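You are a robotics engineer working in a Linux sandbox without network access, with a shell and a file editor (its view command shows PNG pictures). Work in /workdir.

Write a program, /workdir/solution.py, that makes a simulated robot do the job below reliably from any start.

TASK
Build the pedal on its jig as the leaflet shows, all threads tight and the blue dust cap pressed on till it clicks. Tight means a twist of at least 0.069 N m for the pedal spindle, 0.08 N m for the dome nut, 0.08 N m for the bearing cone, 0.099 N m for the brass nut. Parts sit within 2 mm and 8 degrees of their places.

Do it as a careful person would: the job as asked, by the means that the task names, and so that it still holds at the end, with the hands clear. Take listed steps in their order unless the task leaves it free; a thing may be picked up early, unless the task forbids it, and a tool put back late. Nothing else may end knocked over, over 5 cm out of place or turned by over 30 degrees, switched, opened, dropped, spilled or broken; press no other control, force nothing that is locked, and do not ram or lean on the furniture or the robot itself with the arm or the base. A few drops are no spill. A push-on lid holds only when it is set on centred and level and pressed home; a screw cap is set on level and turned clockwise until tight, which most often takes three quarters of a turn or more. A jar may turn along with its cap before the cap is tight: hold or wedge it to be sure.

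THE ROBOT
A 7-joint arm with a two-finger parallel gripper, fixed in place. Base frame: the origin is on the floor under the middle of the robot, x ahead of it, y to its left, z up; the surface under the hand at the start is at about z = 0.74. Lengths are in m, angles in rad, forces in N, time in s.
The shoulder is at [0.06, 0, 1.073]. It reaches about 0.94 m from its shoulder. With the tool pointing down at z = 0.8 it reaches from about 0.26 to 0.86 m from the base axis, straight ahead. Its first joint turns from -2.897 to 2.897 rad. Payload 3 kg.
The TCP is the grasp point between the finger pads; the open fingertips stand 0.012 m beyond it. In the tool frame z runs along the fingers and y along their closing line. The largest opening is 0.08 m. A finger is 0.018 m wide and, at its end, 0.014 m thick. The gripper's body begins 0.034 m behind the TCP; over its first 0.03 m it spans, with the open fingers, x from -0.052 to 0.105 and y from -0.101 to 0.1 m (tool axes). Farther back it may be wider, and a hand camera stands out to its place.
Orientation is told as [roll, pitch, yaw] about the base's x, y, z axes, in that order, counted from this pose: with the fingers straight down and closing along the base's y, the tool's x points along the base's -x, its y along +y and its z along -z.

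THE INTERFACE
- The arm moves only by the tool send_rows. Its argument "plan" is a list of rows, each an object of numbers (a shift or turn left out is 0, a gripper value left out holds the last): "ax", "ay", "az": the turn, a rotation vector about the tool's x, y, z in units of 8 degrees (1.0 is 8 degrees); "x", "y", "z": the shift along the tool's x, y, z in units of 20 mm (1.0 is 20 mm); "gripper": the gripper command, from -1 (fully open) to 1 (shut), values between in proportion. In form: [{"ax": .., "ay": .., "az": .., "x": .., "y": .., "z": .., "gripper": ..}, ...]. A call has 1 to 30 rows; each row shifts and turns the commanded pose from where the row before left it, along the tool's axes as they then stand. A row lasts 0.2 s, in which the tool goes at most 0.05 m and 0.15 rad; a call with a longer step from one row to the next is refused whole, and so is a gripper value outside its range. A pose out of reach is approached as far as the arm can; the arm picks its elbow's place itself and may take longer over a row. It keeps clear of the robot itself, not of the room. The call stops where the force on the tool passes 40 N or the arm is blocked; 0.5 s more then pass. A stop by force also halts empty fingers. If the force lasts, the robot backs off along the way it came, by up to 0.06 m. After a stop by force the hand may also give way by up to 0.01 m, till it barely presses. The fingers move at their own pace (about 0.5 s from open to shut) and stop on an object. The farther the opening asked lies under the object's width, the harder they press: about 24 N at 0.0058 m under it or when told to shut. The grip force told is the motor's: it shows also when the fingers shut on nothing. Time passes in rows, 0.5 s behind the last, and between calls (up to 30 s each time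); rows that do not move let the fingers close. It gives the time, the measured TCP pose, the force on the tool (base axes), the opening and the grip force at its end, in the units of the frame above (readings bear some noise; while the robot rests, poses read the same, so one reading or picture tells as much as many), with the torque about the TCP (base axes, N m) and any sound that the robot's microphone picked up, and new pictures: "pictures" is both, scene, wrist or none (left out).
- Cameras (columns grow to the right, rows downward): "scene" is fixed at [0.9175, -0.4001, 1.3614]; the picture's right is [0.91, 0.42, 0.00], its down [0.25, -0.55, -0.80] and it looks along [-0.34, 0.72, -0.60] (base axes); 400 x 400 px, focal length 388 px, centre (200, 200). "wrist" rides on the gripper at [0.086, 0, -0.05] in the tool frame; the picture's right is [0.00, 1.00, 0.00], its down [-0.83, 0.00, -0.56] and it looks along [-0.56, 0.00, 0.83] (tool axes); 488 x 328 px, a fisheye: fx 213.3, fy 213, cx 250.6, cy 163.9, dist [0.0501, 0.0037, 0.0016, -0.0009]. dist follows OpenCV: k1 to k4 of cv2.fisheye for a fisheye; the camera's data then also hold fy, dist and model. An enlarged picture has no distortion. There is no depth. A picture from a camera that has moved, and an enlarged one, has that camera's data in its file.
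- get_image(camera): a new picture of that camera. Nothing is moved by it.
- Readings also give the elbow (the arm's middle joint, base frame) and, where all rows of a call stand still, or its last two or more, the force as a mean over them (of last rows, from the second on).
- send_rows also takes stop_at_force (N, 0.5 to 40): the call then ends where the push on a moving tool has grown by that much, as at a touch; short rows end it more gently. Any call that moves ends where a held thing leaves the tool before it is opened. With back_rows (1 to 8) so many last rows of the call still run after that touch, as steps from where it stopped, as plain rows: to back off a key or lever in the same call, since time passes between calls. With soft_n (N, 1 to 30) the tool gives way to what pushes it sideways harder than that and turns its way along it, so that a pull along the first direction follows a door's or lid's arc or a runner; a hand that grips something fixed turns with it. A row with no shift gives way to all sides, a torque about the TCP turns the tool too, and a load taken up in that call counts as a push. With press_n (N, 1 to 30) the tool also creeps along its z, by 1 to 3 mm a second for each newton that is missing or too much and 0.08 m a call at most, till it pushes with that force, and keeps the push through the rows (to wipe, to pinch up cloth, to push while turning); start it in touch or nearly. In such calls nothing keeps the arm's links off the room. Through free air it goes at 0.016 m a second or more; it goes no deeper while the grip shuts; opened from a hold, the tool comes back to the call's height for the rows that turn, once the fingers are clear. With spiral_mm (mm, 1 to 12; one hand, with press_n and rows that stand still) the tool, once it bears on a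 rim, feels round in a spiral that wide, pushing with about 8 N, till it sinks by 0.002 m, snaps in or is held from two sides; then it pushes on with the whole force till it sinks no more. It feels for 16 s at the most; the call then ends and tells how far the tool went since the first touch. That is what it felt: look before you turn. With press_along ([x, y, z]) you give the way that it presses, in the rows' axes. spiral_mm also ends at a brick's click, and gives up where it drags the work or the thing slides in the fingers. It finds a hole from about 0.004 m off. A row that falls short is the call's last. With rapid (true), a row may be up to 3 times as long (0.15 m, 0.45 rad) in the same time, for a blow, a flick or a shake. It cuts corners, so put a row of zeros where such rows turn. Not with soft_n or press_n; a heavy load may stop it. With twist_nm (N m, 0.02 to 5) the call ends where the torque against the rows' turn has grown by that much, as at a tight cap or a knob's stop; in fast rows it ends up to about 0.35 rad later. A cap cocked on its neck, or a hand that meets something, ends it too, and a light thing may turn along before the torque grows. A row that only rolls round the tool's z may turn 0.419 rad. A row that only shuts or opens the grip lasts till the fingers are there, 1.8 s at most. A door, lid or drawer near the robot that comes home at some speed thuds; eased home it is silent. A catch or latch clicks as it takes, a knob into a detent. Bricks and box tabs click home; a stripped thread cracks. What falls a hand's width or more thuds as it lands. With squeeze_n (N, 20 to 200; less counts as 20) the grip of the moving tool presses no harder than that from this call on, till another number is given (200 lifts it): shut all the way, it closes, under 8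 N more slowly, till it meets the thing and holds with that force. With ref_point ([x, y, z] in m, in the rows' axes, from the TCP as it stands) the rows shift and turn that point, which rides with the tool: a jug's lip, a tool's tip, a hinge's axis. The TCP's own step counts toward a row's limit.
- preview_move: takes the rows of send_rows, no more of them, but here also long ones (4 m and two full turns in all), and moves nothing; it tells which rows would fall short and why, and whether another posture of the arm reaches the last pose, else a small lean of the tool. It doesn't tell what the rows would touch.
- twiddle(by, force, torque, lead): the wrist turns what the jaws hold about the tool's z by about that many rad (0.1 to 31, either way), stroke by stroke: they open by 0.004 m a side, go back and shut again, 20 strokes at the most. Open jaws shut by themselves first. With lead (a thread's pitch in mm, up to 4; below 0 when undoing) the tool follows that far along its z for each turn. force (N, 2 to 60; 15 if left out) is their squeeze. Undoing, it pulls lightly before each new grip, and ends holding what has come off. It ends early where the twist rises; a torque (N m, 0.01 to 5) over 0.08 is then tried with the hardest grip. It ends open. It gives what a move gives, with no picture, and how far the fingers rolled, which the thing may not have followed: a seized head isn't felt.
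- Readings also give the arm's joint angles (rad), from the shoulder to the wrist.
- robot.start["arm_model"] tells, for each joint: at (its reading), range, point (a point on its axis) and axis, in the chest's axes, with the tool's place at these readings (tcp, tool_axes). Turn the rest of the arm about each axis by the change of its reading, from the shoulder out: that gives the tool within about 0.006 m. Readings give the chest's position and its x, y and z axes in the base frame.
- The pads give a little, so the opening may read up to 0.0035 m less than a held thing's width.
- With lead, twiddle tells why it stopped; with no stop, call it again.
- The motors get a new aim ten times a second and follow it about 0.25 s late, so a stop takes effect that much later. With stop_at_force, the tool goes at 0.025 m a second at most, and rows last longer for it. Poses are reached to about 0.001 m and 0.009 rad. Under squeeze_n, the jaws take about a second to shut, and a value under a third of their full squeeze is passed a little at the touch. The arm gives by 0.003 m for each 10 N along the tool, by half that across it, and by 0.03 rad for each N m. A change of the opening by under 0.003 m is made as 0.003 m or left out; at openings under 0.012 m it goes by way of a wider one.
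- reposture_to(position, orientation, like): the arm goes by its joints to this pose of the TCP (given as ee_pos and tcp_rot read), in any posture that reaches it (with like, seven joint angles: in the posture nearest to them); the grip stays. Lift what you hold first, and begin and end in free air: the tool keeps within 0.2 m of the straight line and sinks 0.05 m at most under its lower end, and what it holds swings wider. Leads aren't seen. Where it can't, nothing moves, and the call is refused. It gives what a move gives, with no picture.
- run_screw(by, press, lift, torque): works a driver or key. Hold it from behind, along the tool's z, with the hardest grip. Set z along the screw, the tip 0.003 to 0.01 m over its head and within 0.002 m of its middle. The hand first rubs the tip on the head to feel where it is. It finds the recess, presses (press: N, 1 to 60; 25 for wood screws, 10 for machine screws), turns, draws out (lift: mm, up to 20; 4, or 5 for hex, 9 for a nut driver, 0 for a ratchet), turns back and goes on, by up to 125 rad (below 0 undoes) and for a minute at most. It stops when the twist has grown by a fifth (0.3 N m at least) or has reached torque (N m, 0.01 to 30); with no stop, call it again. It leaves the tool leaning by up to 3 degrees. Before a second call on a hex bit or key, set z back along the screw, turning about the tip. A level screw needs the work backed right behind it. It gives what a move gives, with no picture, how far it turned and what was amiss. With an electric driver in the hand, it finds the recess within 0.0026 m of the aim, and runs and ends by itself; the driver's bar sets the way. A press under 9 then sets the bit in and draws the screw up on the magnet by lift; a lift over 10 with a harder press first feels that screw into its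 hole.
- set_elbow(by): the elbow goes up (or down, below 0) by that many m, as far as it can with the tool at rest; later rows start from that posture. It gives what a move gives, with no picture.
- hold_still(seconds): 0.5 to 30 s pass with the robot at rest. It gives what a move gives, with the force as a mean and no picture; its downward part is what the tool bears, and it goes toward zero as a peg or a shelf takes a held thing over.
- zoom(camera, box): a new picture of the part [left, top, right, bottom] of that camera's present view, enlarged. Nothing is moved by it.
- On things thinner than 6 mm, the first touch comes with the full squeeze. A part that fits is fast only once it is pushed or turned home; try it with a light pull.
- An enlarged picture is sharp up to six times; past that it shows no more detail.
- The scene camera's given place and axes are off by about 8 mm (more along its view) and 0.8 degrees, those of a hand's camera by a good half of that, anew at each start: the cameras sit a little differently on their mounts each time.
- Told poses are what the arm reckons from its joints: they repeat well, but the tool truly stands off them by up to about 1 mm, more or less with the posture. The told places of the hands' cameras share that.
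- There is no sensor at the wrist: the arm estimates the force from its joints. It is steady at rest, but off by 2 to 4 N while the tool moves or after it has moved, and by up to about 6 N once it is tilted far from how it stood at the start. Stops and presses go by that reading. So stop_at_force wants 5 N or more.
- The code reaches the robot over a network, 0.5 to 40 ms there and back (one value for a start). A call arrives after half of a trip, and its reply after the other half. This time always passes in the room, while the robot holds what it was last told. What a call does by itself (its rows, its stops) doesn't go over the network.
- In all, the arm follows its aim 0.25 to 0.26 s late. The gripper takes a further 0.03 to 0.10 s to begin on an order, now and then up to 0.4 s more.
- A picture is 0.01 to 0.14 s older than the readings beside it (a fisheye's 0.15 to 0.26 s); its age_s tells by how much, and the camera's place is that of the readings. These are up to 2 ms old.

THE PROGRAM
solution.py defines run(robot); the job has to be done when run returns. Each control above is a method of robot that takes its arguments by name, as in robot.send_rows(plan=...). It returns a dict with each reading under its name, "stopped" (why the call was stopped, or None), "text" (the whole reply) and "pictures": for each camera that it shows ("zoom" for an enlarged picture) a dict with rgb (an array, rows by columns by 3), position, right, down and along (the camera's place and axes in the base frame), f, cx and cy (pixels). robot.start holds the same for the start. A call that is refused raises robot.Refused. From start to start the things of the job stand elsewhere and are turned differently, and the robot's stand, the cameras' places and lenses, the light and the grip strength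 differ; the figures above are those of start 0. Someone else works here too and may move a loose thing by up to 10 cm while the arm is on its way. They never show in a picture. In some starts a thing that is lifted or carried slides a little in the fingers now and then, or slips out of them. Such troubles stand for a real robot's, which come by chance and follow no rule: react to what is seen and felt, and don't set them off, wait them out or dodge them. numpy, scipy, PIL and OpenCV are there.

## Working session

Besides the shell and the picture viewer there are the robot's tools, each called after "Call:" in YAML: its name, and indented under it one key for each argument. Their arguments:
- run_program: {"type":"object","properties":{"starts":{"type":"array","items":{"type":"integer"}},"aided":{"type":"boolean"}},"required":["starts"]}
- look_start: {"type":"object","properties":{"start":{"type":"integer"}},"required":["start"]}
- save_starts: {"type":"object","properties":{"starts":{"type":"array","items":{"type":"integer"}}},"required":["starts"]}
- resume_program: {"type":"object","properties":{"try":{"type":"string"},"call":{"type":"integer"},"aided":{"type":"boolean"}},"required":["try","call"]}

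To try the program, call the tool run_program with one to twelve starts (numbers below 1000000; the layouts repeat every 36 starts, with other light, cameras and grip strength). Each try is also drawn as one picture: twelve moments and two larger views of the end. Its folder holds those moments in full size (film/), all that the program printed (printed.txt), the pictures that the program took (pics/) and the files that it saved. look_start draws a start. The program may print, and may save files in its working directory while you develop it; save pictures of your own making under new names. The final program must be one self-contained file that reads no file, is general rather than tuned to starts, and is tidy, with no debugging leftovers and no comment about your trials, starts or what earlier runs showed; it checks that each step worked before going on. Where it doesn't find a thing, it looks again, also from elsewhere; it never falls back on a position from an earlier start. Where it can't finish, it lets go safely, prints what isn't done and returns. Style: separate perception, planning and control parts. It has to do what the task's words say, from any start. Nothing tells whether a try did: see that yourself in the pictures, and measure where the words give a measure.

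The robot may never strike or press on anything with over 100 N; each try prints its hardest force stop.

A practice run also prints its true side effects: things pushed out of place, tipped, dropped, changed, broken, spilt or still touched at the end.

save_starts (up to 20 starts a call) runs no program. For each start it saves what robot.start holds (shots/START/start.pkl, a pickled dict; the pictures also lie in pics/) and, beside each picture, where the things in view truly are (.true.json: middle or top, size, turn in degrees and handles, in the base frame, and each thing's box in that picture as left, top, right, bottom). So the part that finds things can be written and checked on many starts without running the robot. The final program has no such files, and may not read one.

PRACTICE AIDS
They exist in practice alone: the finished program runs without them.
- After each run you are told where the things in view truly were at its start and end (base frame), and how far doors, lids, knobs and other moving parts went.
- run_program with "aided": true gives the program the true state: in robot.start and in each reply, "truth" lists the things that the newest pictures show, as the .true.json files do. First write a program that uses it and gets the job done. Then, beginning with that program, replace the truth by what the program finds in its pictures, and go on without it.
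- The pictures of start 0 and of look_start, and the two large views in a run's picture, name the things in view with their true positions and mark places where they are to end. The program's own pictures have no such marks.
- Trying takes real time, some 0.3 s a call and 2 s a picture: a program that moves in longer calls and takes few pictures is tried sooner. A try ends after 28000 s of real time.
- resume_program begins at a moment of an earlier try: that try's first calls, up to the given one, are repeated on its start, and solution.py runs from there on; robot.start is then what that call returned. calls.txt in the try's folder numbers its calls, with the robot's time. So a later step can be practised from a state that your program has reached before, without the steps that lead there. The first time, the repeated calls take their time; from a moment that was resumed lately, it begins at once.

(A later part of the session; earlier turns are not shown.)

```bash
cd /workdir && cat src/40_kin.py src/42_space.py src/44_grasp.py
```

```text
# ----------------------------------------------------------------------------------------------
# Planning
# ----------------------------------------------------------------------------------------------

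DOWN = np.diag([-1.0, 1.0, -1.0])


def tool_axes(yaw, lean=0.0):
    """The tool's axes with the camera facing `yaw` and the fingers leaning that way by `lean`."""
    return rot(yaw * Z) @ rot(-lean * Y) @ DOWN


def facing(tool):
    """The heading in which the hand's camera looks."""
    return heading(np.cross(tool.R[:, 1], Z))


class Kinematics:
    def __init__(self, start):
        model = start['arm_model']
        chest = Pose(start['chest position'], np.array(start['chest axes'], float).T)
        self.zero = np.array(model['at'], float)
        self.limits = np.array(model['range'], float)
        self.points = chest(np.array(model['point'], float))
        self.directions = unit(np.array(model['axis'], float)) @ chest.R.T
        self.tool = chest @ Pose(model['tcp'], Rotation.from_matrix(np.array(model['tool_axes']).T).as_matrix())
        self.shoulder = self.points[0]

    def chain(self, joints):
        """Point and direction of each joint's axis, and the tool's pose."""
        R, p = np.eye(3), np.zeros(3)
        points, axes = np.empty((7, 3)), np.empty((7, 3))
        for i, angle in enumerate(joints - self.zero):
            points[i], axes[i] = R @ self.points[i] + p, R @ self.directions[i]
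            R = R @ rot(self.directions[i] * angle)
            p = points[i] - R @ self.points[i]
        return points, axes, Pose(p, R) @ self.tool

    def axes(self, joints):
        return self.chain(joints)[:2]

    def solve(self, target, seed, tidy=0.0, rounds=40):
        """Joint angles near the seed that reach the target, or None. `tidy` pulls the elbow upright."""
        q = np.array(seed, float)
        low, high = self.limits[:, 0] + 0.06, self.limits[:, 1] - 0.06
        low[3] = max(low[3], 0.56)
        for i in range(rounds):
            points, axes, tool = self.chain(q)
            error = np.r_[target.p - tool.p, 0.3 * cv2.Rodrigues(target.R @ tool.R.T)[0].ravel()]
            pull = np.zeros(7)
            pull[2] = -tidy * q[2] if i < 10 else 0
            if error @ error < 1e-8 and abs(pull[2]) < 0.01:
                return q
            J = np.vstack([np.cross(axes, tool.p - points).T, 0.3 * axes.T])
            for _ in range(3):
                inverse = J.T @ np.linalg.inv(J @ J.T + 1e-4 * np.eye(6))
                step = inverse @ (error - J @ pull) + pull
                stuck = ((q <= low) & (step < 0)) | ((q >= high) & (step > 0))
                if not stuck.any():
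                    break
                J[:, stuck], pull[stuck] = 0, 0
            q = np.clip(q + step * min(1, 0.5 / max(np.abs(step).max(), 1e-9)), low, high)
        return None

    def within_reach(self, target):
        """A quick test that is a little too generous."""
        flange = target.p - 0.207 * target.R[:, 2] - self.shoulder
        axial = flange @ target.R[:, 2]
        return math.hypot(axial, math.sqrt(max(flange @ flange - axial ** 2, 0)) - 0.088) < 0.7185

    def posture(self, target):
        """An elbow-up posture for the target, or None."""
        if not self.within_reach(target):
            return None
        wrist = target.p - 0.207 * target.R[:, 2] - self.shoulder
        bearing, span = heading(wrist), np.clip(np.hypot(*wrist[:2]), 0.35, 0.8)
        lift, bend = np.interp(span, [0.4, 0.6, 0.8], [0.1, 0.55, 1.2]), np.interp(span, [0.4, 0.6, 0.8], [2.5, 1.9, 0.7])
        roll = wrap(bearing - facing(target) + 0.785) - 0.785
        for swing in (0.0, 0.8, -0.8):
            seed = np.clip([bearing - swing, lift, swing, bend, 0, math.pi - lift - bend, roll], *self.limits.T)
            q = self.solve(target, seed, 0.5 if swing == 0 else 0.0)
            if q is not None:
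                return q
        return None

    def follow(self, joints, poses):
        """The postures in which the arm passes through the poses, or None if it cannot."""
        postures = []
        for pose in poses:
            q = self.solve(pose, joints, rounds=12)
            if q is None or np.abs(q - joints).max() > 0.7:
                return None
            postures.append(q)
            joints = q
        return postures



class Space:
    """The bench as an obstacle to the hand, the arm and what the hand holds."""

    def __init__(self, world, kinematics, bodies):
        self.world, self.kinematics = world, kinematics
        self.bodies = bodies
        self.ceiling = world.level + 0.45
        cloud = np.vstack([np.zeros((0, 3))] + [pose(shape.skin) for shape, pose in bodies])
        self.cloud = cloud[np.argsort(cloud[:, 2])]
        self.heights = self.cloud[:, 2].copy()

    def touches(self, shape, pose, margin, floor_margin=None):
        corners = pose(shape.hull)
        low, high = corners.min(0) - margin, corners.max(0) + margin
        if low[2] < self.world.level + 0.015:
            if (corners[:, 2] - self.world.floor(corners)).min() < (margin if floor_margin is None else floor_margin):
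                return True
        near = self.cloud[slice(*np.searchsorted(self.heights, [low[2], high[2]]))]
        near = near[(near[:, 0] > low[0]) & (near[:, 0] < high[0])]
        near = (near[(near[:, 1] > low[1]) & (near[:, 1] < high[1])] - pose.p) @ pose.R
        near = near[((near > shape.low - margin) & (near < shape.high + margin)).all(1)]
        return len(near) > 0 and shape.distance(near).min() < margin

    def hand_fits(self, tool, opening, margin=MM):
        """Whether the fingers keep the margin, and the rest of the hand a little more."""
        floor_margin = margin if margin > 4 * MM else min(0.55 * margin, 0.9 * MM)
        return not (any(self.touches(FINGERS[side], tool @ Pose(side * opening / 2 * Y), margin, floor_margin)
                        for side in FINGERS) or self.touches(HAND, tool, margin + 1.5 * MM))

    def arm_fits(self, joints):
        points, _, tool = self.kinematics.chain(joints)
        elbow, wrist, flange = points[3], points[5], tool([0, 0, -0.207])
        for a, b, radius in ((elbow, wrist, 0.085), (wrist, flange, 0.07)):
            lowest = min(a[2], b[2]) - radius
            near = self.cloud[np.searchsorted(self.heights, lowest):] - a
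            share = np.clip(near @ (b - a) / ((b - a) @ (b - a)), 0, 1)
            if lowest < self.world.level or (np.linalg.norm(near - np.outer(share, b - a), axis=1) < radius).any():
                return False
        return True

    def posture(self, tool):
        """A posture that reaches the pose with the arm clear of everything, or None."""
        joints = self.kinematics.posture(tool)
        return joints if joints is not None and self.arm_fits(joints) else None

    def passable(self, tool, opening, load, margin):
        """`load` is the shape and the hold of what the hand carries, or None."""
        return self.hand_fits(tool, opening, margin) and not (load and self.touches(load[0], tool @ load[1], 0.7 * margin))

    def route(self, start, joints, goal, goal_joints, opening, load):
        """Poses that lead up, across and down to the goal, crossing as low as is safe."""
        turn, change = wrap(facing(goal) - facing(start)), goal_joints - joints
        turn += 2 * math.pi * round((change[0] + change[2] - change[6] - turn) / (2 * math.pi))
        unturned = Pose(goal.p, rot(-turn * Z) @ goal.R)
        distance, angle = start.gap(unturned)
        sweep = np.linalg.norm((goal.p - start.p)[:2]) + 0.12 * (abs(turn) + angle)
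        margin = np.clip(0.3 * sweep, MM, 12 * MM)

        def crossing(height, shares):
            rise = np.maximum(height - np.array([start.p[2], goal.p[2]]), 0)
            return [start.toward(unturned, s).turned(s * turn * Z).shifted(rise @ [1 - s, s] * Z) for s in shares]

        for height in np.arange(min(start.p[2], goal.p[2]), max(goal.p[2], start.p[2], self.ceiling) + 0.01, 0.01):
            if all(self.passable(tool, opening, load, margin) for tool in crossing(height, steps(sweep, 0.015))):
                break
        across = crossing(height, steps(max(distance / 0.036, (abs(turn) + angle) / 0.135), 1))
        up = between(start, across[0], 0.03, 1) + across[:1] if height > start.p[2] else []
        down = across[-1:] + between(across[-1], goal, 0.03, 1) if height > goal.p[2] else []
        return up + across[1:] + down

    def swing(self, start, joints, goal, opening, load):
        """A pose above the start from which the joints can turn freely to a posture above the goal, and that posture."""
        found = None
        for height in np.arange(max(start.p[2], goal.p[2]), max(goal.p[2], start.p[2], self.ceiling) + 0.02, 0.02):
            first, last = (pose.shifted((height - pose.p[2]) * Z) for pose in (start, goal))
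            rising, end = self.kinematics.follow(joints, between(start, first, 0.04, 1)), self.posture(last)
            if rising is None or end is None:
                continue
            found = first, end
            change = end - rising[-1]
            tools = (self.kinematics.chain(rising[-1] + s * change)[2] for s in steps(np.abs(change).max(), 0.06))
            if all(self.passable(tool.shifted(-0.02 * Z), opening, load, 0.025) for tool in tools):
                return found
        return found if found and found[0].p[2] > self.ceiling - 0.05 else None



@dataclass(eq=False)
class Grip:
    """One way in which the jaws can hold a kind of part."""

    hold: Pose          # the part in the tool's frame
    contact: np.ndarray     # the point of the part that lies between the pads
    width: float
    cost: float = 0


@dataclass
class Stop:
    """A place where the jaws open or shut, reached by a straight way down."""

    tool: Pose
    rise: float         # length of the way down
    opening: float
    joints: np.ndarray
    cost: float


@dataclass
class Plan:
    pose: Pose          # the part's pose as the grip takes it
    grip: Grip
    pick: Stop
    place: Stop

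    @property
    def cost(self):
        return self.grip.cost + self.pick.cost + self.place.cost


# Points of the pad (tool's x and z, mm) that can take the contact, and what each costs.
PADS = ((0, 4, 0), (0, 8, 0.3), (4.5, 8.5, 0.9), (-4.5, 8.5, 0.9), (0, 10.5, 3), (5.5, 10.3, 4), (-5.5, 10.3, 4))
# Gap between each open finger and the part, margin to other things, and what each costs.
ROOMS = ((1.8 * MM, 0.8 * MM, 2.5), (3 * MM, 1.6 * MM, 0.9), (5 * MM, 3.5 * MM, 0))
EASY, HARD = 6, 18  # costs of plans: up to the first no detour is sought, from the second on none is tried
HOVER = 9           # mm over its mate at which a part is lined up


@functools.cache
def grips(kind):
    found = []
    for i, (line, width, points) in enumerate(kind.pinches):
        down = X if line[2] else -Z
        base = np.column_stack([np.cross(line, down), line, down])
        for j, point in enumerate(np.array(points) * MM):
            sides = (0, 180) if point[:2].any() else (0,)
            for lean, side in itertools.product(range(-180, 180, 5), sides):
                R = base @ rot(lean * DEG * Y) @ rot(side * DEG * Z)
                for x, z, cost in PADS:
                    hold = Pose(point - R @ [x * MM, 0, z * MM], R).inv()
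                    found.append(Grip(hold, point, width * MM, 1.5 * i + 0.5 * j + cost))
    return found


def lean_of(tool):
    return math.acos(np.clip(-tool.R[2, 2], -1, 1))


def wrist_cost(joints):
    """Prefers postures with the last joint near the middle of its range and the arm not at full stretch."""
    return 0.08 * (joints[6] + 0.785) ** 2 + 0.15 * joints[2] ** 2 + 3 * max(0, 0.85 - joints[3])


class Planner:
    """Finds grips that suit both the place where a part lies and the place where it is to go."""

    def __init__(self, world, kinematics):
        self.world, self.kinematics = world, kinematics
        self.failures = []      # tool poses at which a grasp went wrong

    def space(self, without=()):
        return Space(self.world, self.kinematics, self.world.bodies(without))

    def fitting(self, part, step, limit=HARD, ignoring=()):
        """The best way to take a part straight to its step, or None."""
        space = self.space([part, *ignoring])
        return self.cheapest(space, part, lambda grip: self.lean_cost(grip, step),
                             lambda grip: self.install(space, part, grip, step), limit)

    def transfer(self, part, ignoring=()):
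        """The best way to take a part to a roomy spot and leave it there more upright, or None."""
        space = self.space([part, *ignoring])
        spots = self.spots(part, space)
        plan = self.cheapest(space, part, lambda grip: self.landing(grip, part.kind)[0],
                             lambda grip: next(self.set_downs(space, part, grip, spots), None), 60)
        if plan and (plan.place.tool @ plan.grip.hold).tilt > 45 * DEG:
            least = math.inf
            for stop in itertools.islice(self.set_downs(space, part, plan.grip, spots), 30):
                pose = stop.tool @ plan.grip.hold
                cost = self.prospect(space, part, self.world.settled(part, pose) or pose)
                if cost + stop.cost < least:
                    plan.place, least = stop, cost + stop.cost
                if cost < 1:
                    break
        return plan

    def prospect(self, space, part, pose):
        """How much dearer than in the open it will be to turn the part up from that pose."""
        alone = Space(self.world, self.kinematics, [(part.shape, pose)])
        options = sorted(((cost + self.landing(grip, part.kind)[0], seen_as, grip)
                          for cost, seen_as, grip in self.candidates(part.kind, pose)), key=rating)
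        feasible = (cost for cost, seen_as, grip in options[:15] if self.pick(space, alone, seen_as, grip))
        return next(feasible, options[0][0] + 10) - options[0][0]

    def obstacle(self, part, step=None):
        """Another loose part without which this one could be moved, or fitted with ease; or None."""
        near = self.world.seat(step).p if step else part.centre
        others = [other for other in self.world.loose() if other is not part and other.pose is not None
                  and np.linalg.norm((other.centre - near)[:2]) < 0.16 and not self.world.on_peg(other)]
        for other in sorted(others, key=lambda other: np.linalg.norm(other.centre - near)):
            if self.fitting(part, step, EASY, [other]) if step else self.transfer(part, [other]):
                return other
        return None

    def awkward(self):
        """Rehearses the steps to come. Gives the stray parts that would be hard to take or in the way."""
        world = copy.copy(self.world)
        world.parts = [part if part in world.built else copy.copy(part) for part in world.parts]
        world.built = list(world.built)
        real, rehearsal, found = dict(zip(world.parts, self.world.parts)), Planner(world, self.kinematics), []
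        for step in STEPS[len(world.built):]:
            part = world.part_for(step)
            if part.pose is not None and not world.on_peg(part) and not rehearsal.fitting(part, step, EASY):
                found.append(rehearsal.obstacle(part, step) or part)
                found[-1].pose = None
            part.pose = world.seat(step)
            world.built.append(part)
        return [real[part] for part in found]

    def cheapest(self, space, part, least_cost, place, limit):
        """The best plan that costs less than the limit. `place` gives the stop where a grip ends."""
        alone = Space(self.world, self.kinematics, [(part.shape, part.pose)])
        place, best, patience = functools.cache(place), None, 20
        options = [(cost + least_cost(grip), pose, grip) for cost, pose, grip in self.candidates(part.kind, part.pose)]
        for bound, pose, grip in sorted(options, key=rating):
            if bound > limit or patience == 0:
                break
            pick = self.pick(space, alone, pose, grip)
            if pick and place(grip):
                plan, patience = Plan(pose, grip, pick, place(grip)), patience - 1
                if plan.cost < limit:
                    best, limit = plan, plan.cost
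        return best

    def candidates(self, kind, pose):
        """Grips of a part in that pose that keep the hand above the table, with their least costs."""
        if not kind.period:
            toward = pose.R[2] if 10 * DEG < pose.tilt < 170 * DEG else self.world.jig.pose.R[:, 0] @ pose.R
            pose = pose @ Pose(R=rot(heading(toward) * Z))
        options = grips(kind)
        tools = [grip.hold.inv() for grip in options]
        Rs, ps = np.array([tool.R for tool in tools]), np.array([tool.p for tool in tools])
        outline = np.vstack([HAND.hull, FINGERS[1].hull, FINGERS[-1].hull])
        found = []
        for twin in kind.twins:
            seen_as = pose @ twin
            ups = seen_as.R[2] @ Rs
            lean, slant = np.arccos(np.clip(-ups[:, 2], -1, 1)), np.arcsin(np.clip(np.abs(ups[:, 1]), 0, 1))
            low = (ups @ outline.T).min(1) + seen_as(ps)[:, 2]
            for i in np.flatnonzero((lean < 66 * DEG) & (slant < 32 * DEG) & (low > self.world.level + 0.4 * MM)):
                found.append((options[i].cost + self.pick_cost(lean[i], slant[i]), seen_as, options[i]))
        return found

    @staticmethod
    def pick_cost(lean, slant):
        return (lean / (30 * DEG)) ** 2 + lean / (60 * DEG) + (slant / (15 * DEG)) ** 2

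    @staticmethod
    def lean_cost(grip, step):
        off = abs(lean_of(grip.hold) / DEG - step.lean)
        return (off / 25) ** 2 + off / 30 + 0.4 * (off > 1) if off < (11 if step.lean else 96) else math.inf

    @staticmethod
    def room(space, tools, width):
        """The widest opening with which the hand fits at all the poses, and its cost; or None."""
        found = None
        for gap, margin, cost in ROOMS:
            opening = min(max(width + 2 * gap, 0.0125), 0.08)
            if not all(space.hand_fits(tool, opening, margin) for tool in tools):
                break
            found = opening, cost
        return found

    @staticmethod
    def shade(space, tool, points):
        """The share of the points that other things hide from the hand's camera."""
        return np.mean(hidden_from((tool @ CAMERA_MOUNT).p, points, space.bodies))

    def stop(self, space, tool, rise, width, cost, turned=()):
        """The stop at a tool pose, if the hand and the arm can get down to it."""
        above = [tool.shifted(height * MM * Z) for height in (0, 7, 15, 30, 50, 80, 120)]
        room = self.kinematics.within_reach(tool) and self.room(space, above + list(turned), width)
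        if not room:
            return None
        top = tool.shifted(rise * Z)
        joints = space.posture(top)
        postures = joints is not None and self.kinematics.follow(joints, between(top, tool, 0.05, 1) + list(turned))
        if not postures or not space.arm_fits(postures[-1]):
            return None
        return Stop(tool, rise, room[0], joints, cost + room[1] + max(map(wrist_cost, [joints] + postures[-1:])))

    def pick(self, space, alone, pose, grip):
        tool, (shape, _) = pose @ grip.hold.inv(), alone.bodies[0]
        if not (self.kinematics.within_reach(tool) and space.hand_fits(tool, grip.width + 3.6 * MM, 0.8 * MM)
                and alone.hand_fits(tool, grip.width + 1.4 * MM, 0.4 * MM)):
            return None
        rise = max(pose(shape.hull)[:, 2].max() - tool.p[2] + 0.022, 0.02)
        cost = self.pick_cost(lean_of(tool), math.asin(abs(tool.R[2, 1])))
        cost += sum(4 for failed in self.failures if np.dot(tool.gap(failed), (50, 3)) < 1)
        stop = self.stop(space, tool, rise, grip.width, cost)
        if stop is None or not all(alone.hand_fits(tool.shifted(s * rise * Z), stop.opening) for s in (0.25, 0.5, 0.75)):
            return None
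        stop.cost += 3 * self.shade(space, tool.shifted(rise * Z), pose(shape.core[:12]))
        return stop

    def install(self, space, part, grip, step):
        """The best stop at which the hand can let a part go onto the pedal."""
        world = self.world
        depth = step.release - (step.deepest or step.seat)
        heights = step.release - depth * steps(depth, 2.5 if depth > 5 else 1)
        seats = [world.seat(step, height) for height in heights]
        crowd = Space(world, self.kinematics, [body for body in world.bodies(world.fixed()) if body in space.bodies])
        if any(crowd.touches(part.shape, seat, 3 * MM) for seat in seats[::-3]):
            return None
        if step.thread:
            return self.first_stroke(space, step, grip)
        found = []
        for turn in part.kind.turns[::1 if part.kind.period else 2]:
            tools = [seat @ turn @ grip.hold.inv() for seat in seats]
            for gap, margin, _ in ROOMS:
                free = list(itertools.takewhile(lambda tool: space.hand_fits(tool, grip.width + 2 * gap, margin), tools))
                if free:
                    cost = 1.2 * (len(tools) - len(free)) / (len(tools) - 1) + self.lean_cost(grip, step)
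                    cost += 0.2 * abs(tools[0].R[:, 1] @ world.jig.pose.R[:, 0])
                    found.append((cost, free[-1], (step.entry + HOVER - heights[len(free) - 1]) * MM))
        best = None
        for cost, tool, rise in sorted(found, key=rating):
            stop = (best is None or cost < best.cost) and self.stop(space, tool, rise, grip.width, cost)
            if stop:
                stop.cost += self.shade(space, tool, seats[-1](part.shape.core[:12]))
                best = stop if best is None or stop.cost < best.cost else best
        return best

    def first_stroke(self, space, step, grip):
        """The stop at which a held part meets its thread, with room to give it the first turn."""
        tool = self.world.seat(step, step.thread.bites) @ grip.hold.inv()
        for extra, middles in enumerate(((0, 180), (90, 270), (45, 135, 225, 315))):
            stop = self.stroke(space, step, tool, grip.width, middles)
            if stop:
                stop.cost += extra + self.lean_cost(grip, step)
                return stop
        return None

    def screwing(self, space, step):
        """The stop from which the later strokes on a thread begin, at their lowest."""
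        tool = Pose(self.world.seat(step, step.thread.level(step.seat)).p, tool_axes(0))
        return self.stroke(space, step, tool, KINDS[step.part].pinches[0][1] * MM, (0, 180))

    def stroke(self, space, step, tool, width, middles):
        """The best stop for a stroke about the thread's axis that is centred on one of the headings."""
        axis, found = self.world.seat(step).p, []
        for middle in middles:
            start = tool.turned((self.world.jig.pose.yaw + middle * DEG + SWEEP / 2 - facing(tool)) * Z, axis)
            turned = [start.turned(-share * SWEEP * Z, axis) for share in (0.25, 0.5, 0.75, 1)]
            found.append(self.stop(space, start, (step.entry + HOVER - step.thread.bites) * MM, width, 0, turned))
        return min(filter(None, found), key=lambda stop: stop.cost, default=None)

    def pressing(self, space, step):
        """The stop at which the shut fingertips rest on top of a part that is in its seat."""
        top = self.world.seat(step).p + (KINDS[step.part].shape.high[2] + TIPS) * Z
        found = [self.stop(space, Pose(top, tool_axes(yaw * DEG)), 0.02, 0, 0) for yaw in range(0, 360, 45)]
        return min(filter(None, found), key=lambda stop: stop.cost, default=None)

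    @staticmethod
    @functools.cache
    def landing(grip, kind):
        """The cost, the hand's lean and the TCP's height for setting a part down as upright as can be."""
        size = kind.shape.high - kind.shape.low
        leans = np.arange(-55, 56, 5) * DEG
        ups = np.stack([-np.sin(leans), 0 * leans, -np.cos(leans)], 1)
        heights = -(ups @ grip.hold(kind.shape.hull).T).min(1)
        clear = heights + np.minimum((ups @ HAND.hull.T).min(1) - 3 * MM, (ups @ FINGERS[1].hull.T).min(1) - 0.7 * MM) > 0
        best = math.inf, 0, 0
        for lean, up, height in zip(leans[clear], ups[clear] @ grip.hold.R, heights[clear]):
            rest = kind.nearest_rest(up)
            topple, on_end = math.acos(min(1, rest @ up)) / DEG, abs(rest[2]) > 0.9
            if topple < (6 if on_end and size[2] > 0.035 else 24) and not (on_end and size.min() < 0.22 * size[2]):
                tilt = 1 - (abs(rest[2]) if kind.reversible else rest[2])
                best = min(best, (14 * tilt + 0.15 * topple + (lean / (30 * DEG)) ** 2, lean, height))
        return best

    def spots(self, part, space):
        """Bare places on the table within easy reach, roomiest first."""
        world, points = self.world, self.world.jig.pose(0.02 * lattice(19, 15, 0))
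        edge = np.array([cv2.pointPolygonTest(np.float32(world.table[:, :2]), point[:2], True) for point in points])
        gap = cKDTree(space.cloud[:, :2]).query(points[:, :2])[0] - part.shape.radius / 2
        tall = cKDTree(space.cloud[space.heights > world.level + 0.04, :2]).query(points[:, :2])[0]
        reach = np.linalg.norm((points - self.kinematics.shoulder)[:, :2], axis=1)
        from_jig = np.linalg.norm(points - world.jig.pose.p, axis=1)
        merit = np.minimum(gap, 0.05) + 0.5 * np.minimum(tall, 0.11) + 0.4 * np.minimum(edge, 0.09) - 0.03 * from_jig \
            - 0.4 * np.maximum(np.abs(reach - 0.57) - 0.1, 0)
        merit[(edge < 0.045) | (gap < 0.02) | (from_jig < 0.1) | (reach > 0.76)] = -np.inf
        found = []
        while len(found) < 6 and merit.max() > -np.inf:
            found.append(points[merit.argmax()])
            merit[np.linalg.norm(points - found[-1], axis=1) < 0.045] = -np.inf
        return found

    def set_downs(self, space, part, grip, spots):
        """The stops at which the hand can leave a part on the table, spot by spot, the better ones first."""
        cost, lean, height = self.landing(grip, part.kind)
        for rank, spot in enumerate(spots if cost < math.inf else []):
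            found = []
            for yaw in heading(spot - self.kinematics.shoulder) + np.arange(-180, 180, 30) * DEG:
                tool = Pose(spot + (height + 0.3 * MM) * Z, tool_axes(yaw, lean))
                tool = tool.shifted((spot - (tool @ grip.hold)(part.shape.centre)) * [1, 1, 0])
                found.append(self.stop(space, tool, 0.02, grip.width, cost + 0.3 * rank))
            yield from sorted(filter(None, found), key=lambda stop: stop.cost)

    def station(self, space, eye, yaw, lean=0.0):
        """A tool pose and posture with the camera at a point, or as little nearer the robot as need be."""
        R = tool_axes(yaw, lean)
        inward = unit((self.kinematics.shoulder - eye) * [1, 1, 0])
        for shift in (0, 0.03, 0.06, -0.03, 0.1, -0.06, 0.15, -0.1, 0.2, -0.15):
            tool = Pose(eye + shift * inward - R @ CAMERA_MOUNT.p, R)
            joints = space.posture(tool) if space.hand_fits(tool, 0.08, 12 * MM) else None
            if joints is not None:
                return tool, joints
        return None

    def viewpoint(self, space, points, joints, other_eye=None):
        """A tool pose and posture for a clear, near look at the points, from another side than `other_eye`."""
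        centre, top = points.mean(0), points[:, 2].max()
        options = []
        for yaw, (back, lean), height in itertools.product(
                np.arange(0, 360, 20) * DEG, ((0.01, 0), (0.06, 0), (0.06, 20), (0, -15)), (0.035, 0.07, 0.11, 0.16, 0.22)):
            tool = Pose([*(centre - back * along(yaw))[:2], top + height], tool_axes(yaw, lean * DEG))
            sight = (tool @ CAMERA_MOUNT).p - centre
            cost = 14 * np.linalg.norm(sight) + abs(lean) / 40 + 3 * max(0, 0.6 - unit(sight)[2])
            if other_eye is not None:
                apart = math.acos(np.clip(unit(sight) @ unit(other_eye - centre), -1, 1))
                cost += 5 * max(0, 0.75 - apart) + 0.3 * apart
            options.append((cost, tool))
        best = math.inf, None
        for cost, tool in sorted(options, key=rating):
            if cost < best[0] and self.kinematics.within_reach(tool) and space.hand_fits(tool, 0.08, 10 * MM):
                cost += 5 * self.shade(space, tool, points)
                posture = space.posture(tool) if cost < best[0] else None
                if posture is not None:
                    cost += 0.15 * abs(posture - joints).max() + 3 * max(0, 0.85 - posture[3])
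                    best = min(best, (cost, (tool, posture)), key=rating)
        return best[1]
```

```bash
cd /workdir && cat src/60_arm.py src/62_hand.py src/64_scout.py
```

```text
# ----------------------------------------------------------------------------------------------
# Control
# ----------------------------------------------------------------------------------------------

class Trouble(Exception):
    """A step did not go as planned."""


class Arm:
    """Moves the tool to poses of the calibrated frame and keeps the latest readings."""

    def __init__(self, robot):
        self.robot = robot
        self.kinematics = Kinematics(robot.start)
        self.calibration = Calibration(self.kinematics)
        self.sounds = []
        self._read(robot.start)
        self._aim = self._told

    def _read(self, reply):
        self.joints = np.array(reply['joint angles'], float)
        self.opening, self.squeeze = reply['opening'], reply['gripper_force']
        self.sounds += [line for line in reply.get('text', '').splitlines() if line.startswith('heard')]
        self._told = Pose(reply['ee_pos'], Rotation.from_euler('xyz', reply['tcp_rot']).as_matrix() @ DOWN)
        self._error = self.calibration.arm(self.joints)
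        self.pose = self._error @ self._told
        self._settled = False
        return reply

    def sighted(self, tool):
        """Takes the tool's pose from the camera's, which is read more finely."""
        self.pose = tool

    @property
    def aim(self):
        return self._error @ self._aim

    def settle(self):
        if not self._settled:
            self.wait(0.5)

    def wait(self, seconds):
        self._read(self.robot.hold_still(seconds=seconds))
        self._settled = True

    def _rows(self, poses):
        rows, last = [], self._aim
        for pose in poses:
            pose = self._error.inv() @ pose
            step = last.inv() @ pose
            values = np.r_[step.p / 0.02, rotvec(step.R) / (8 * DEG)]
            rows.append({k: float(v) for k, v in zip(('x', 'y', 'z', 'ax', 'ay', 'az'), values)})
            last = pose
        return rows, last

    def run(self, poses, openings=(), **options):
        """Passes through the poses; gives the reason if the robot stopped on the way.

        `openings` holds pairs of a pose's number and the opening that the jaws get there.
        """
        for first in range(0, len(poses), 30):
            rows, last = self._rows(poses[first:first + 30])
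            for number, opening in openings:
                if 0 <= number - first < 30:
                    rows[number - first]['gripper'] = float(np.clip(1 - opening / 0.04, -1, 1))
            before = self._aim
            reply = self._read(self.robot.send_rows(plan=rows, **options))
            stopped, self._aim = reply['stopped'], last
            if stopped and "row's line" in stopped:
                way = unit(last.p - before.p)
                self._aim = Pose(last.p + way * ((self._told.p - last.p) @ way), last.R)
            elif stopped:
                self._aim = self._told
            slack = 1 if np.linalg.norm(reply['contact_force']) < 6 else 4
            if np.dot(self._aim.gap(self._told), (1 / (3 * MM), 1 / (2 * DEG))) > slack:
                self._aim = self._told
            if stopped:
                return stopped
        return None

    def move(self, target, step=0.035, turn=0.13, **options):
        return self.run(between(self.aim, target, step, turn), **options)

    def shift(self, by, step=0.01, **options):
        return self.move(self.aim.shifted(by), step, **options)

    def grip(self, opening, **options):
        self.run([self.aim], [(0, opening)], **options)
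        self._settled = True

    def align(self, target, point):
        """Moves to the target and corrects the aim until a point of the tool is plumb with its place there."""
        stopped = self.move(target, 0.01)
        for _ in range(2):
            self.settle()
            error = (target(point) - self.pose(point)) * [1, 1, 0]
            if stopped or np.linalg.norm(error) < 0.6 * MM:
                break
            stopped = self.shift(error)
        return stopped

    def reposture(self, goal):
        """Turns the joints evenly to a posture, in stages short enough to keep the tool near its course."""
        start = self.joints
        for share in steps(np.abs(goal - start)[:6].max(), 1.3)[1:]:
            joints = start + share * (goal - start)
            told = self.kinematics.chain(joints)[2]
            angles = Rotation.from_matrix(told.R @ DOWN).as_euler('xyz')
            reply = self._read(self.robot.reposture_to(position=told.p.tolist(), orientation=angles.tolist(),
                                                       like=joints.tolist()))
            self._aim = self._told if reply['stopped'] else told
            if reply['stopped']:
                return reply['stopped']
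        return None

    def twiddle(self, **options):
        """Gives whether the twist reached the torque asked for."""
        reply = self._read(self.robot.twiddle(**options))
        self._aim = self._told
        return 'rose to the torque' in reply['text']



class Hand:
    """Travels over the bench, takes parts and lets them go."""

    def __init__(self, arm, planner):
        self.arm, self.planner, self.world = arm, planner, planner.world
        self.part = self.grip = None    # what it holds, and how

    def holds(self, width):
        """Whether the jaws press on something of about that width."""
        return max(width - 5 * MM, MM) < self.arm.opening < width + 2.2 * MM and self.arm.squeeze > 1

    def check(self, stopped=None):
        """Raises Trouble if the part is gone from the jaws or a move was cut short."""
        if self.part and not self.holds(self.grip.width):
            name, self.part = self.part.name, None
            raise Trouble(f'the {name} slipped out of the jaws')
        if stopped:
            raise Trouble(stopped)

    def travel(self, goal, joints, opening=None):
        """Goes to a pose over everything in the way. The jaws narrow as it sets out, and widen when it is there."""
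        arm, space = self.arm, self.planner.space()
        load = self.part and (self.part.shape, self.grip.hold)
        narrowing = [(0, opening)] if opening is not None and opening < arm.opening else []
        path = space.route(arm.aim, arm.joints, goal, joints, arm.opening, load)
        postures = arm.kinematics.follow(arm.joints, path)
        if not postures or np.abs(postures[-1] - joints).max() > 0.6 or not all(map(space.arm_fits, postures[::2])):
            swing = space.swing(arm.aim, arm.joints, goal, arm.opening, load)
            if swing is None:
                raise Trouble('there is no way for the arm')
            self.check(arm.move(swing[0], 0.03))
            self.check(arm.reposture(swing[1]))
            path = between(arm.aim, goal, 0.03, 0.13)
        self.check(arm.run(path, narrowing))
        if np.dot(arm.pose.gap(goal), (1 / (8 * MM), 1 / (5 * DEG))) > 1:
            raise Trouble('the arm fell short')
        if opening is not None and opening > arm.opening + 2 * MM:
            arm.grip(opening)

    def hover(self, stop, opening=None):
        self.travel(stop.tool.shifted(stop.rise * Z), stop.joints, opening)

    def lower(self, z, force, step=5 * MM):
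        """Goes straight down until the TCP is at that height or meets that force; gives how far it is short."""
        start, drop = self.arm.aim, self.arm.pose.p[2] - z
        near, end = (start.shifted(-depth * Z) for depth in (max(drop - 4 * MM, 0), drop))
        self.arm.run(between(start, near, step, 1) + between(near, end, 1.5 * MM, 1), stop_at_force=force)
        self.check()
        return self.arm.pose.p[2] - z

    def rise(self, z):
        self.check(self.arm.shift((z - self.arm.pose.p[2]) * Z, 8 * MM))

    def take(self, part, grip, top):
        """From above a part, goes down, grips it and lifts it back to the height `top`."""
        arm, tool = self.arm, part.pose @ grip.hold.inv()
        self.check(arm.align(tool.shifted((top - tool.p[2]) * Z), grip.hold(grip.contact)))
        if self.lower(tool.p[2], 12) < 2.5 * MM:
            arm.settle()
            before, opening = arm.pose.inv() @ part.pose, arm.opening
            arm.grip(grip.width - 4 * MM if part.kind.soft else 0, squeeze_n=part.kind.squeeze)
            if self.holds(grip.width):
                R = turn_onto(before.R @ grip.hold.R[1], Y) @ before.R
                hold = Pose(before(grip.contact) * [1, 0, 1] - R @ grip.contact, R)
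                self.part, self.grip, part.pose = part, Grip(hold, grip.contact, grip.width), None
                return self.rise(top)
            arm.grip(opening)
        self.planner.failures.append(tool)
        self.rise(top)
        raise Trouble(f'the jaws missed the {part.name}')

    def release(self, opening):
        part, self.part = self.part, None
        part.pose = self.arm.pose @ self.grip.hold
        self.arm.grip(opening)

    def stroke(self, drop, opening):
        """Grips what is between the jaws, turns it clockwise while sinking a little, lets go and turns back."""
        start, shares = self.arm.aim, np.arange(1, 6) / 5
        forth = [start @ Pose(share * drop * Z, rot(share * SWEEP * Z)) for share in shares]
        back = [start @ Pose(drop * Z, rot((1 - share) * SWEEP * Z)) for share in shares]
        self.check(self.arm.run([start] + forth + forth[-1:] * 2 + back, [(0, 0), (7, opening)], squeeze_n=20))


# Places of the camera and middles of its pictures for an overview (jig's frame), a second choice after the first.
OVERVIEWS = ([((0.22, -0.18), 0.12, 0.62), ((-0.02, -0.18), -0.02, 0.76), ((-0.26, -0.18), -0.2, 0.62)],
             [((0.32, 0.03), 0.18, 0.62), ((0.05, 0.02), 0, 0.9), ((-0.32, 0.03), -0.3, 0.62)])
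# Heading (from the jig's y axis), lean, distance and height of the camera for each calibration view.
JIG_VIEWS = ((0, 20, 0.19, 0.19), (55, 0, 0.1, 0.2), (105, 0, 0.1, 0.19), (0, 0, 0.09, 0.19), (-55, 0, 0.1, 0.2),
             (-105, 0, 0.1, 0.19))


class Scout:
    """Moves the camera about and keeps the picture of the world up to date."""

    def __init__(self, robot, hand):
        self.robot, self.hand = robot, hand
        self.arm, self.planner, self.world = hand.arm, hand.planner, hand.world
        self.eye = Eye(robot, self.arm)

    def stand(self, eye, yaw, lean=0.0):
        """Takes the camera to a point or near it, if it can."""
        station = self.planner.station(self.planner.space(), eye, yaw, lean)
        if station:
            self.hand.travel(*station, 0.08)
        return bool(station)

    def picture(self, points, margin=6 * MM):
        view = self.eye.close(points, margin)
        if view is None:
            raise Trouble('the camera cannot see the place')
        return view

    def sightings(self):
        """Places where the jig seems to be: in the scene picture, then in pictures from around the robot."""
        level = self.world.level
        yield spot_jig(View(self.robot.get_image(camera='scene')['pictures']['scene']), level)
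        for bearing in np.array([40, 0, 80, -40, -80]) * DEG:
            if self.stand(0.45 * along(bearing) + (level + 0.42) * Z, bearing):
                yield spot_jig(self.eye.wide(), level)

    def find_jig(self):
        for fit, point in self.sightings():
            bearing = heading(point)
            if fit > 0.25 and self.stand(point - 0.15 * along(bearing) + 0.38 * Z, bearing):
                view = self.eye.panorama(upright(point, bearing), (0.28, 0.28))
                score, pose = search(JIG, [view], [Pose(point, R) for R in attitudes(JIG)], 0.045, level=True)
                if score > LIKELY:
                    self.world.jig.pose = pose
                    return
        raise Trouble('the jig was not found')

    def overview(self, stations):
        jig, views = self.world.jig.pose, []
        for place, middle, width in stations:
            if self.stand(jig([*place, 0.39]), jig.yaw + math.pi / 2):
                views.append(self.eye.panorama(jig @ Pose([middle, 0.06, 0]), (width, 0.62)))
        return views

    def calibrate(self):
        """Looks at the jig from several sides and at the fingers, and solves for the camera and the arm."""
        arm, jig, jig_views, finger_views = self.arm, self.world.jig, [], []
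        for opening, sides in ((0.02, [0]), (0.05, [1, -1]), (0.08, [1, -1])):
            arm.grip(opening)
            finger_views += [self.picture(arm.pose(side * (opening / 2 + 0.006) * Y), 0.022) for side in sides]
        for extra in (0, 25):
            for turn, lean, distance, height in JIG_VIEWS:
                yaw = jig.pose.yaw + (90 + turn + extra) * DEG
                if self.stand(jig.pose.p - distance * along(yaw) + height * Z, yaw, lean * DEG):
                    jig_views.append(self.picture(jig.pose(JIG.shape.hull), 12 * MM))
            jig.pose = arm.calibration.solve(jig.pose, jig_views, finger_views)
            if len(jig_views) > 3 and edge_support(JIG.shape, jig.pose, jig_views)[0] > 0.55:
                self.world.level = jig.pose.p[2]
                return
        raise Trouble('the camera could not be calibrated')

    def first_survey(self):
        """Finds the jig and what stands around it, calibrates, and then finds the parts."""
        world, views = self.world, []
        self.find_jig()
        for stations in OVERVIEWS:
            views += self.overview(stations)
            if find_fixtures(world, views):
                break
        else:
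            raise Trouble('the boards and the leaflet were not found')
        for part in world.parts:
            part.pose = world.peg(part)
        self.calibrate()
        for view in views:
            self.arm.calibration.apply(view)
        self.survey(views)

    def survey(self, views=None):
        """Finds the boards and the loose parts anew, from a second side if any is missing."""
        world = self.world
        views = views or self.overview(OVERVIEWS[0])
        for part in filter(world.on_peg, world.loose()):
            part.pose = None
        find_fixtures(world, views)
        find_parts(world, views, world.loose())
        missing = [part for part in world.loose() if part.pose is None]
        if missing:
            find_parts(world, views + self.overview(OVERVIEWS[1]), missing)

    def visit(self, points, other_eye=None):
        """A near picture of some points from a good side."""
        viewpoint = self.planner.viewpoint(self.planner.space(), points, self.arm.joints, other_eye)
        if viewpoint is None:
            raise Trouble('there is no place to look from')
        self.hand.travel(*viewpoint, 0.08)
        return self.picture(points, 12 * MM)

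    def look_at(self, part):
        """Takes a part's pose anew from near views, and gives those."""
        views, points = [], part.pose(part.shape.sample)
        while len(views) < 3:
            views.append(self.visit(points, views[-1].pose.p if views else None))
            score, pose, flat = examine(self.world, part, views)
            if score > (LIKELY if len(views) > 1 else SURE if flat else 1):
                part.pose = pose
                return views
        part.pose = None
        raise Trouble(f'the {part.name} is not where it was')

    def confirm(self, part, views):
        """From above a part, refines its pose with one more view."""
        view = self.picture(part.pose(part.shape.hull))
        score, pose, _ = polish(self.world, part, part.pose, views + [view])
        alone, count = likeness(part.kind, pose, [view], self.world.bodies([part]))
        if score < LIKELY or (count > 30 and alone < 0.7 * LIKELY) or not alike(part.kind, pose, part.pose, 0.2):
            raise Trouble(f'the {part.name} has moved')
        part.pose = pose

    def review_hold(self, views=()):
        """Measures how the part sits in the jaws; gives whether that has changed much."""
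        hand = self.hand
        self.arm.settle()
        grip, view = hand.grip, self.picture((self.arm.pose @ hand.grip.hold)(hand.part.shape.hull), 8 * MM)
        hold = measure_hold(hand.part.kind, grip.hold, grip.contact, [view, *views], self.world.bodies())
        hand.grip = Grip(hold, hold.inv()(grip.hold(grip.contact)), grip.width)
        return np.linalg.norm(hold(grip.contact) - grip.hold(grip.contact)) > 1.5 * MM or hold.gap(grip.hold)[1] > 3 * DEG

    def review_entry(self, step):
        """Looks at the held part and at the mouth of its mate.

        Gives whether the part has slid in the jaws, how well the mouth shows, and the step's entry pose.
        """
        hand, world = self.hand, self.world
        self.arm.settle()
        mouth = world.seat(step, step.entry).p
        view = self.picture([mouth - 8 * MM * Z, mouth + 0.015 * Z], 0.016)
        slid = self.review_hold([view])
        others = world.bodies([world.mate(step)]) + [(hand.part.shape, view.tool @ hand.grip.hold)]
        return slid, *measure_seat(world, step, view, others)

    def inspect(self, part, step, expected):
        """Finds a part on the line of its seat, from two sides or, if in doubt, from three."""
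        world = self.world
        heights = (step.seat, expected + 6 if part.pose else step.entry)
        points = np.vstack([world.seat(step, height)(part.shape.sample) for height in heights])
        views = [self.visit(points)]
        for _ in range(2):
            views.append(self.visit(points, views[-1].pose.p))
            score, pose = find_in_line(world, part, step, views, expected)
            if score > SURE and abs(world.height(pose) - expected) < 1.2:
                break
        part.pose = pose if score > LIKELY else None
```

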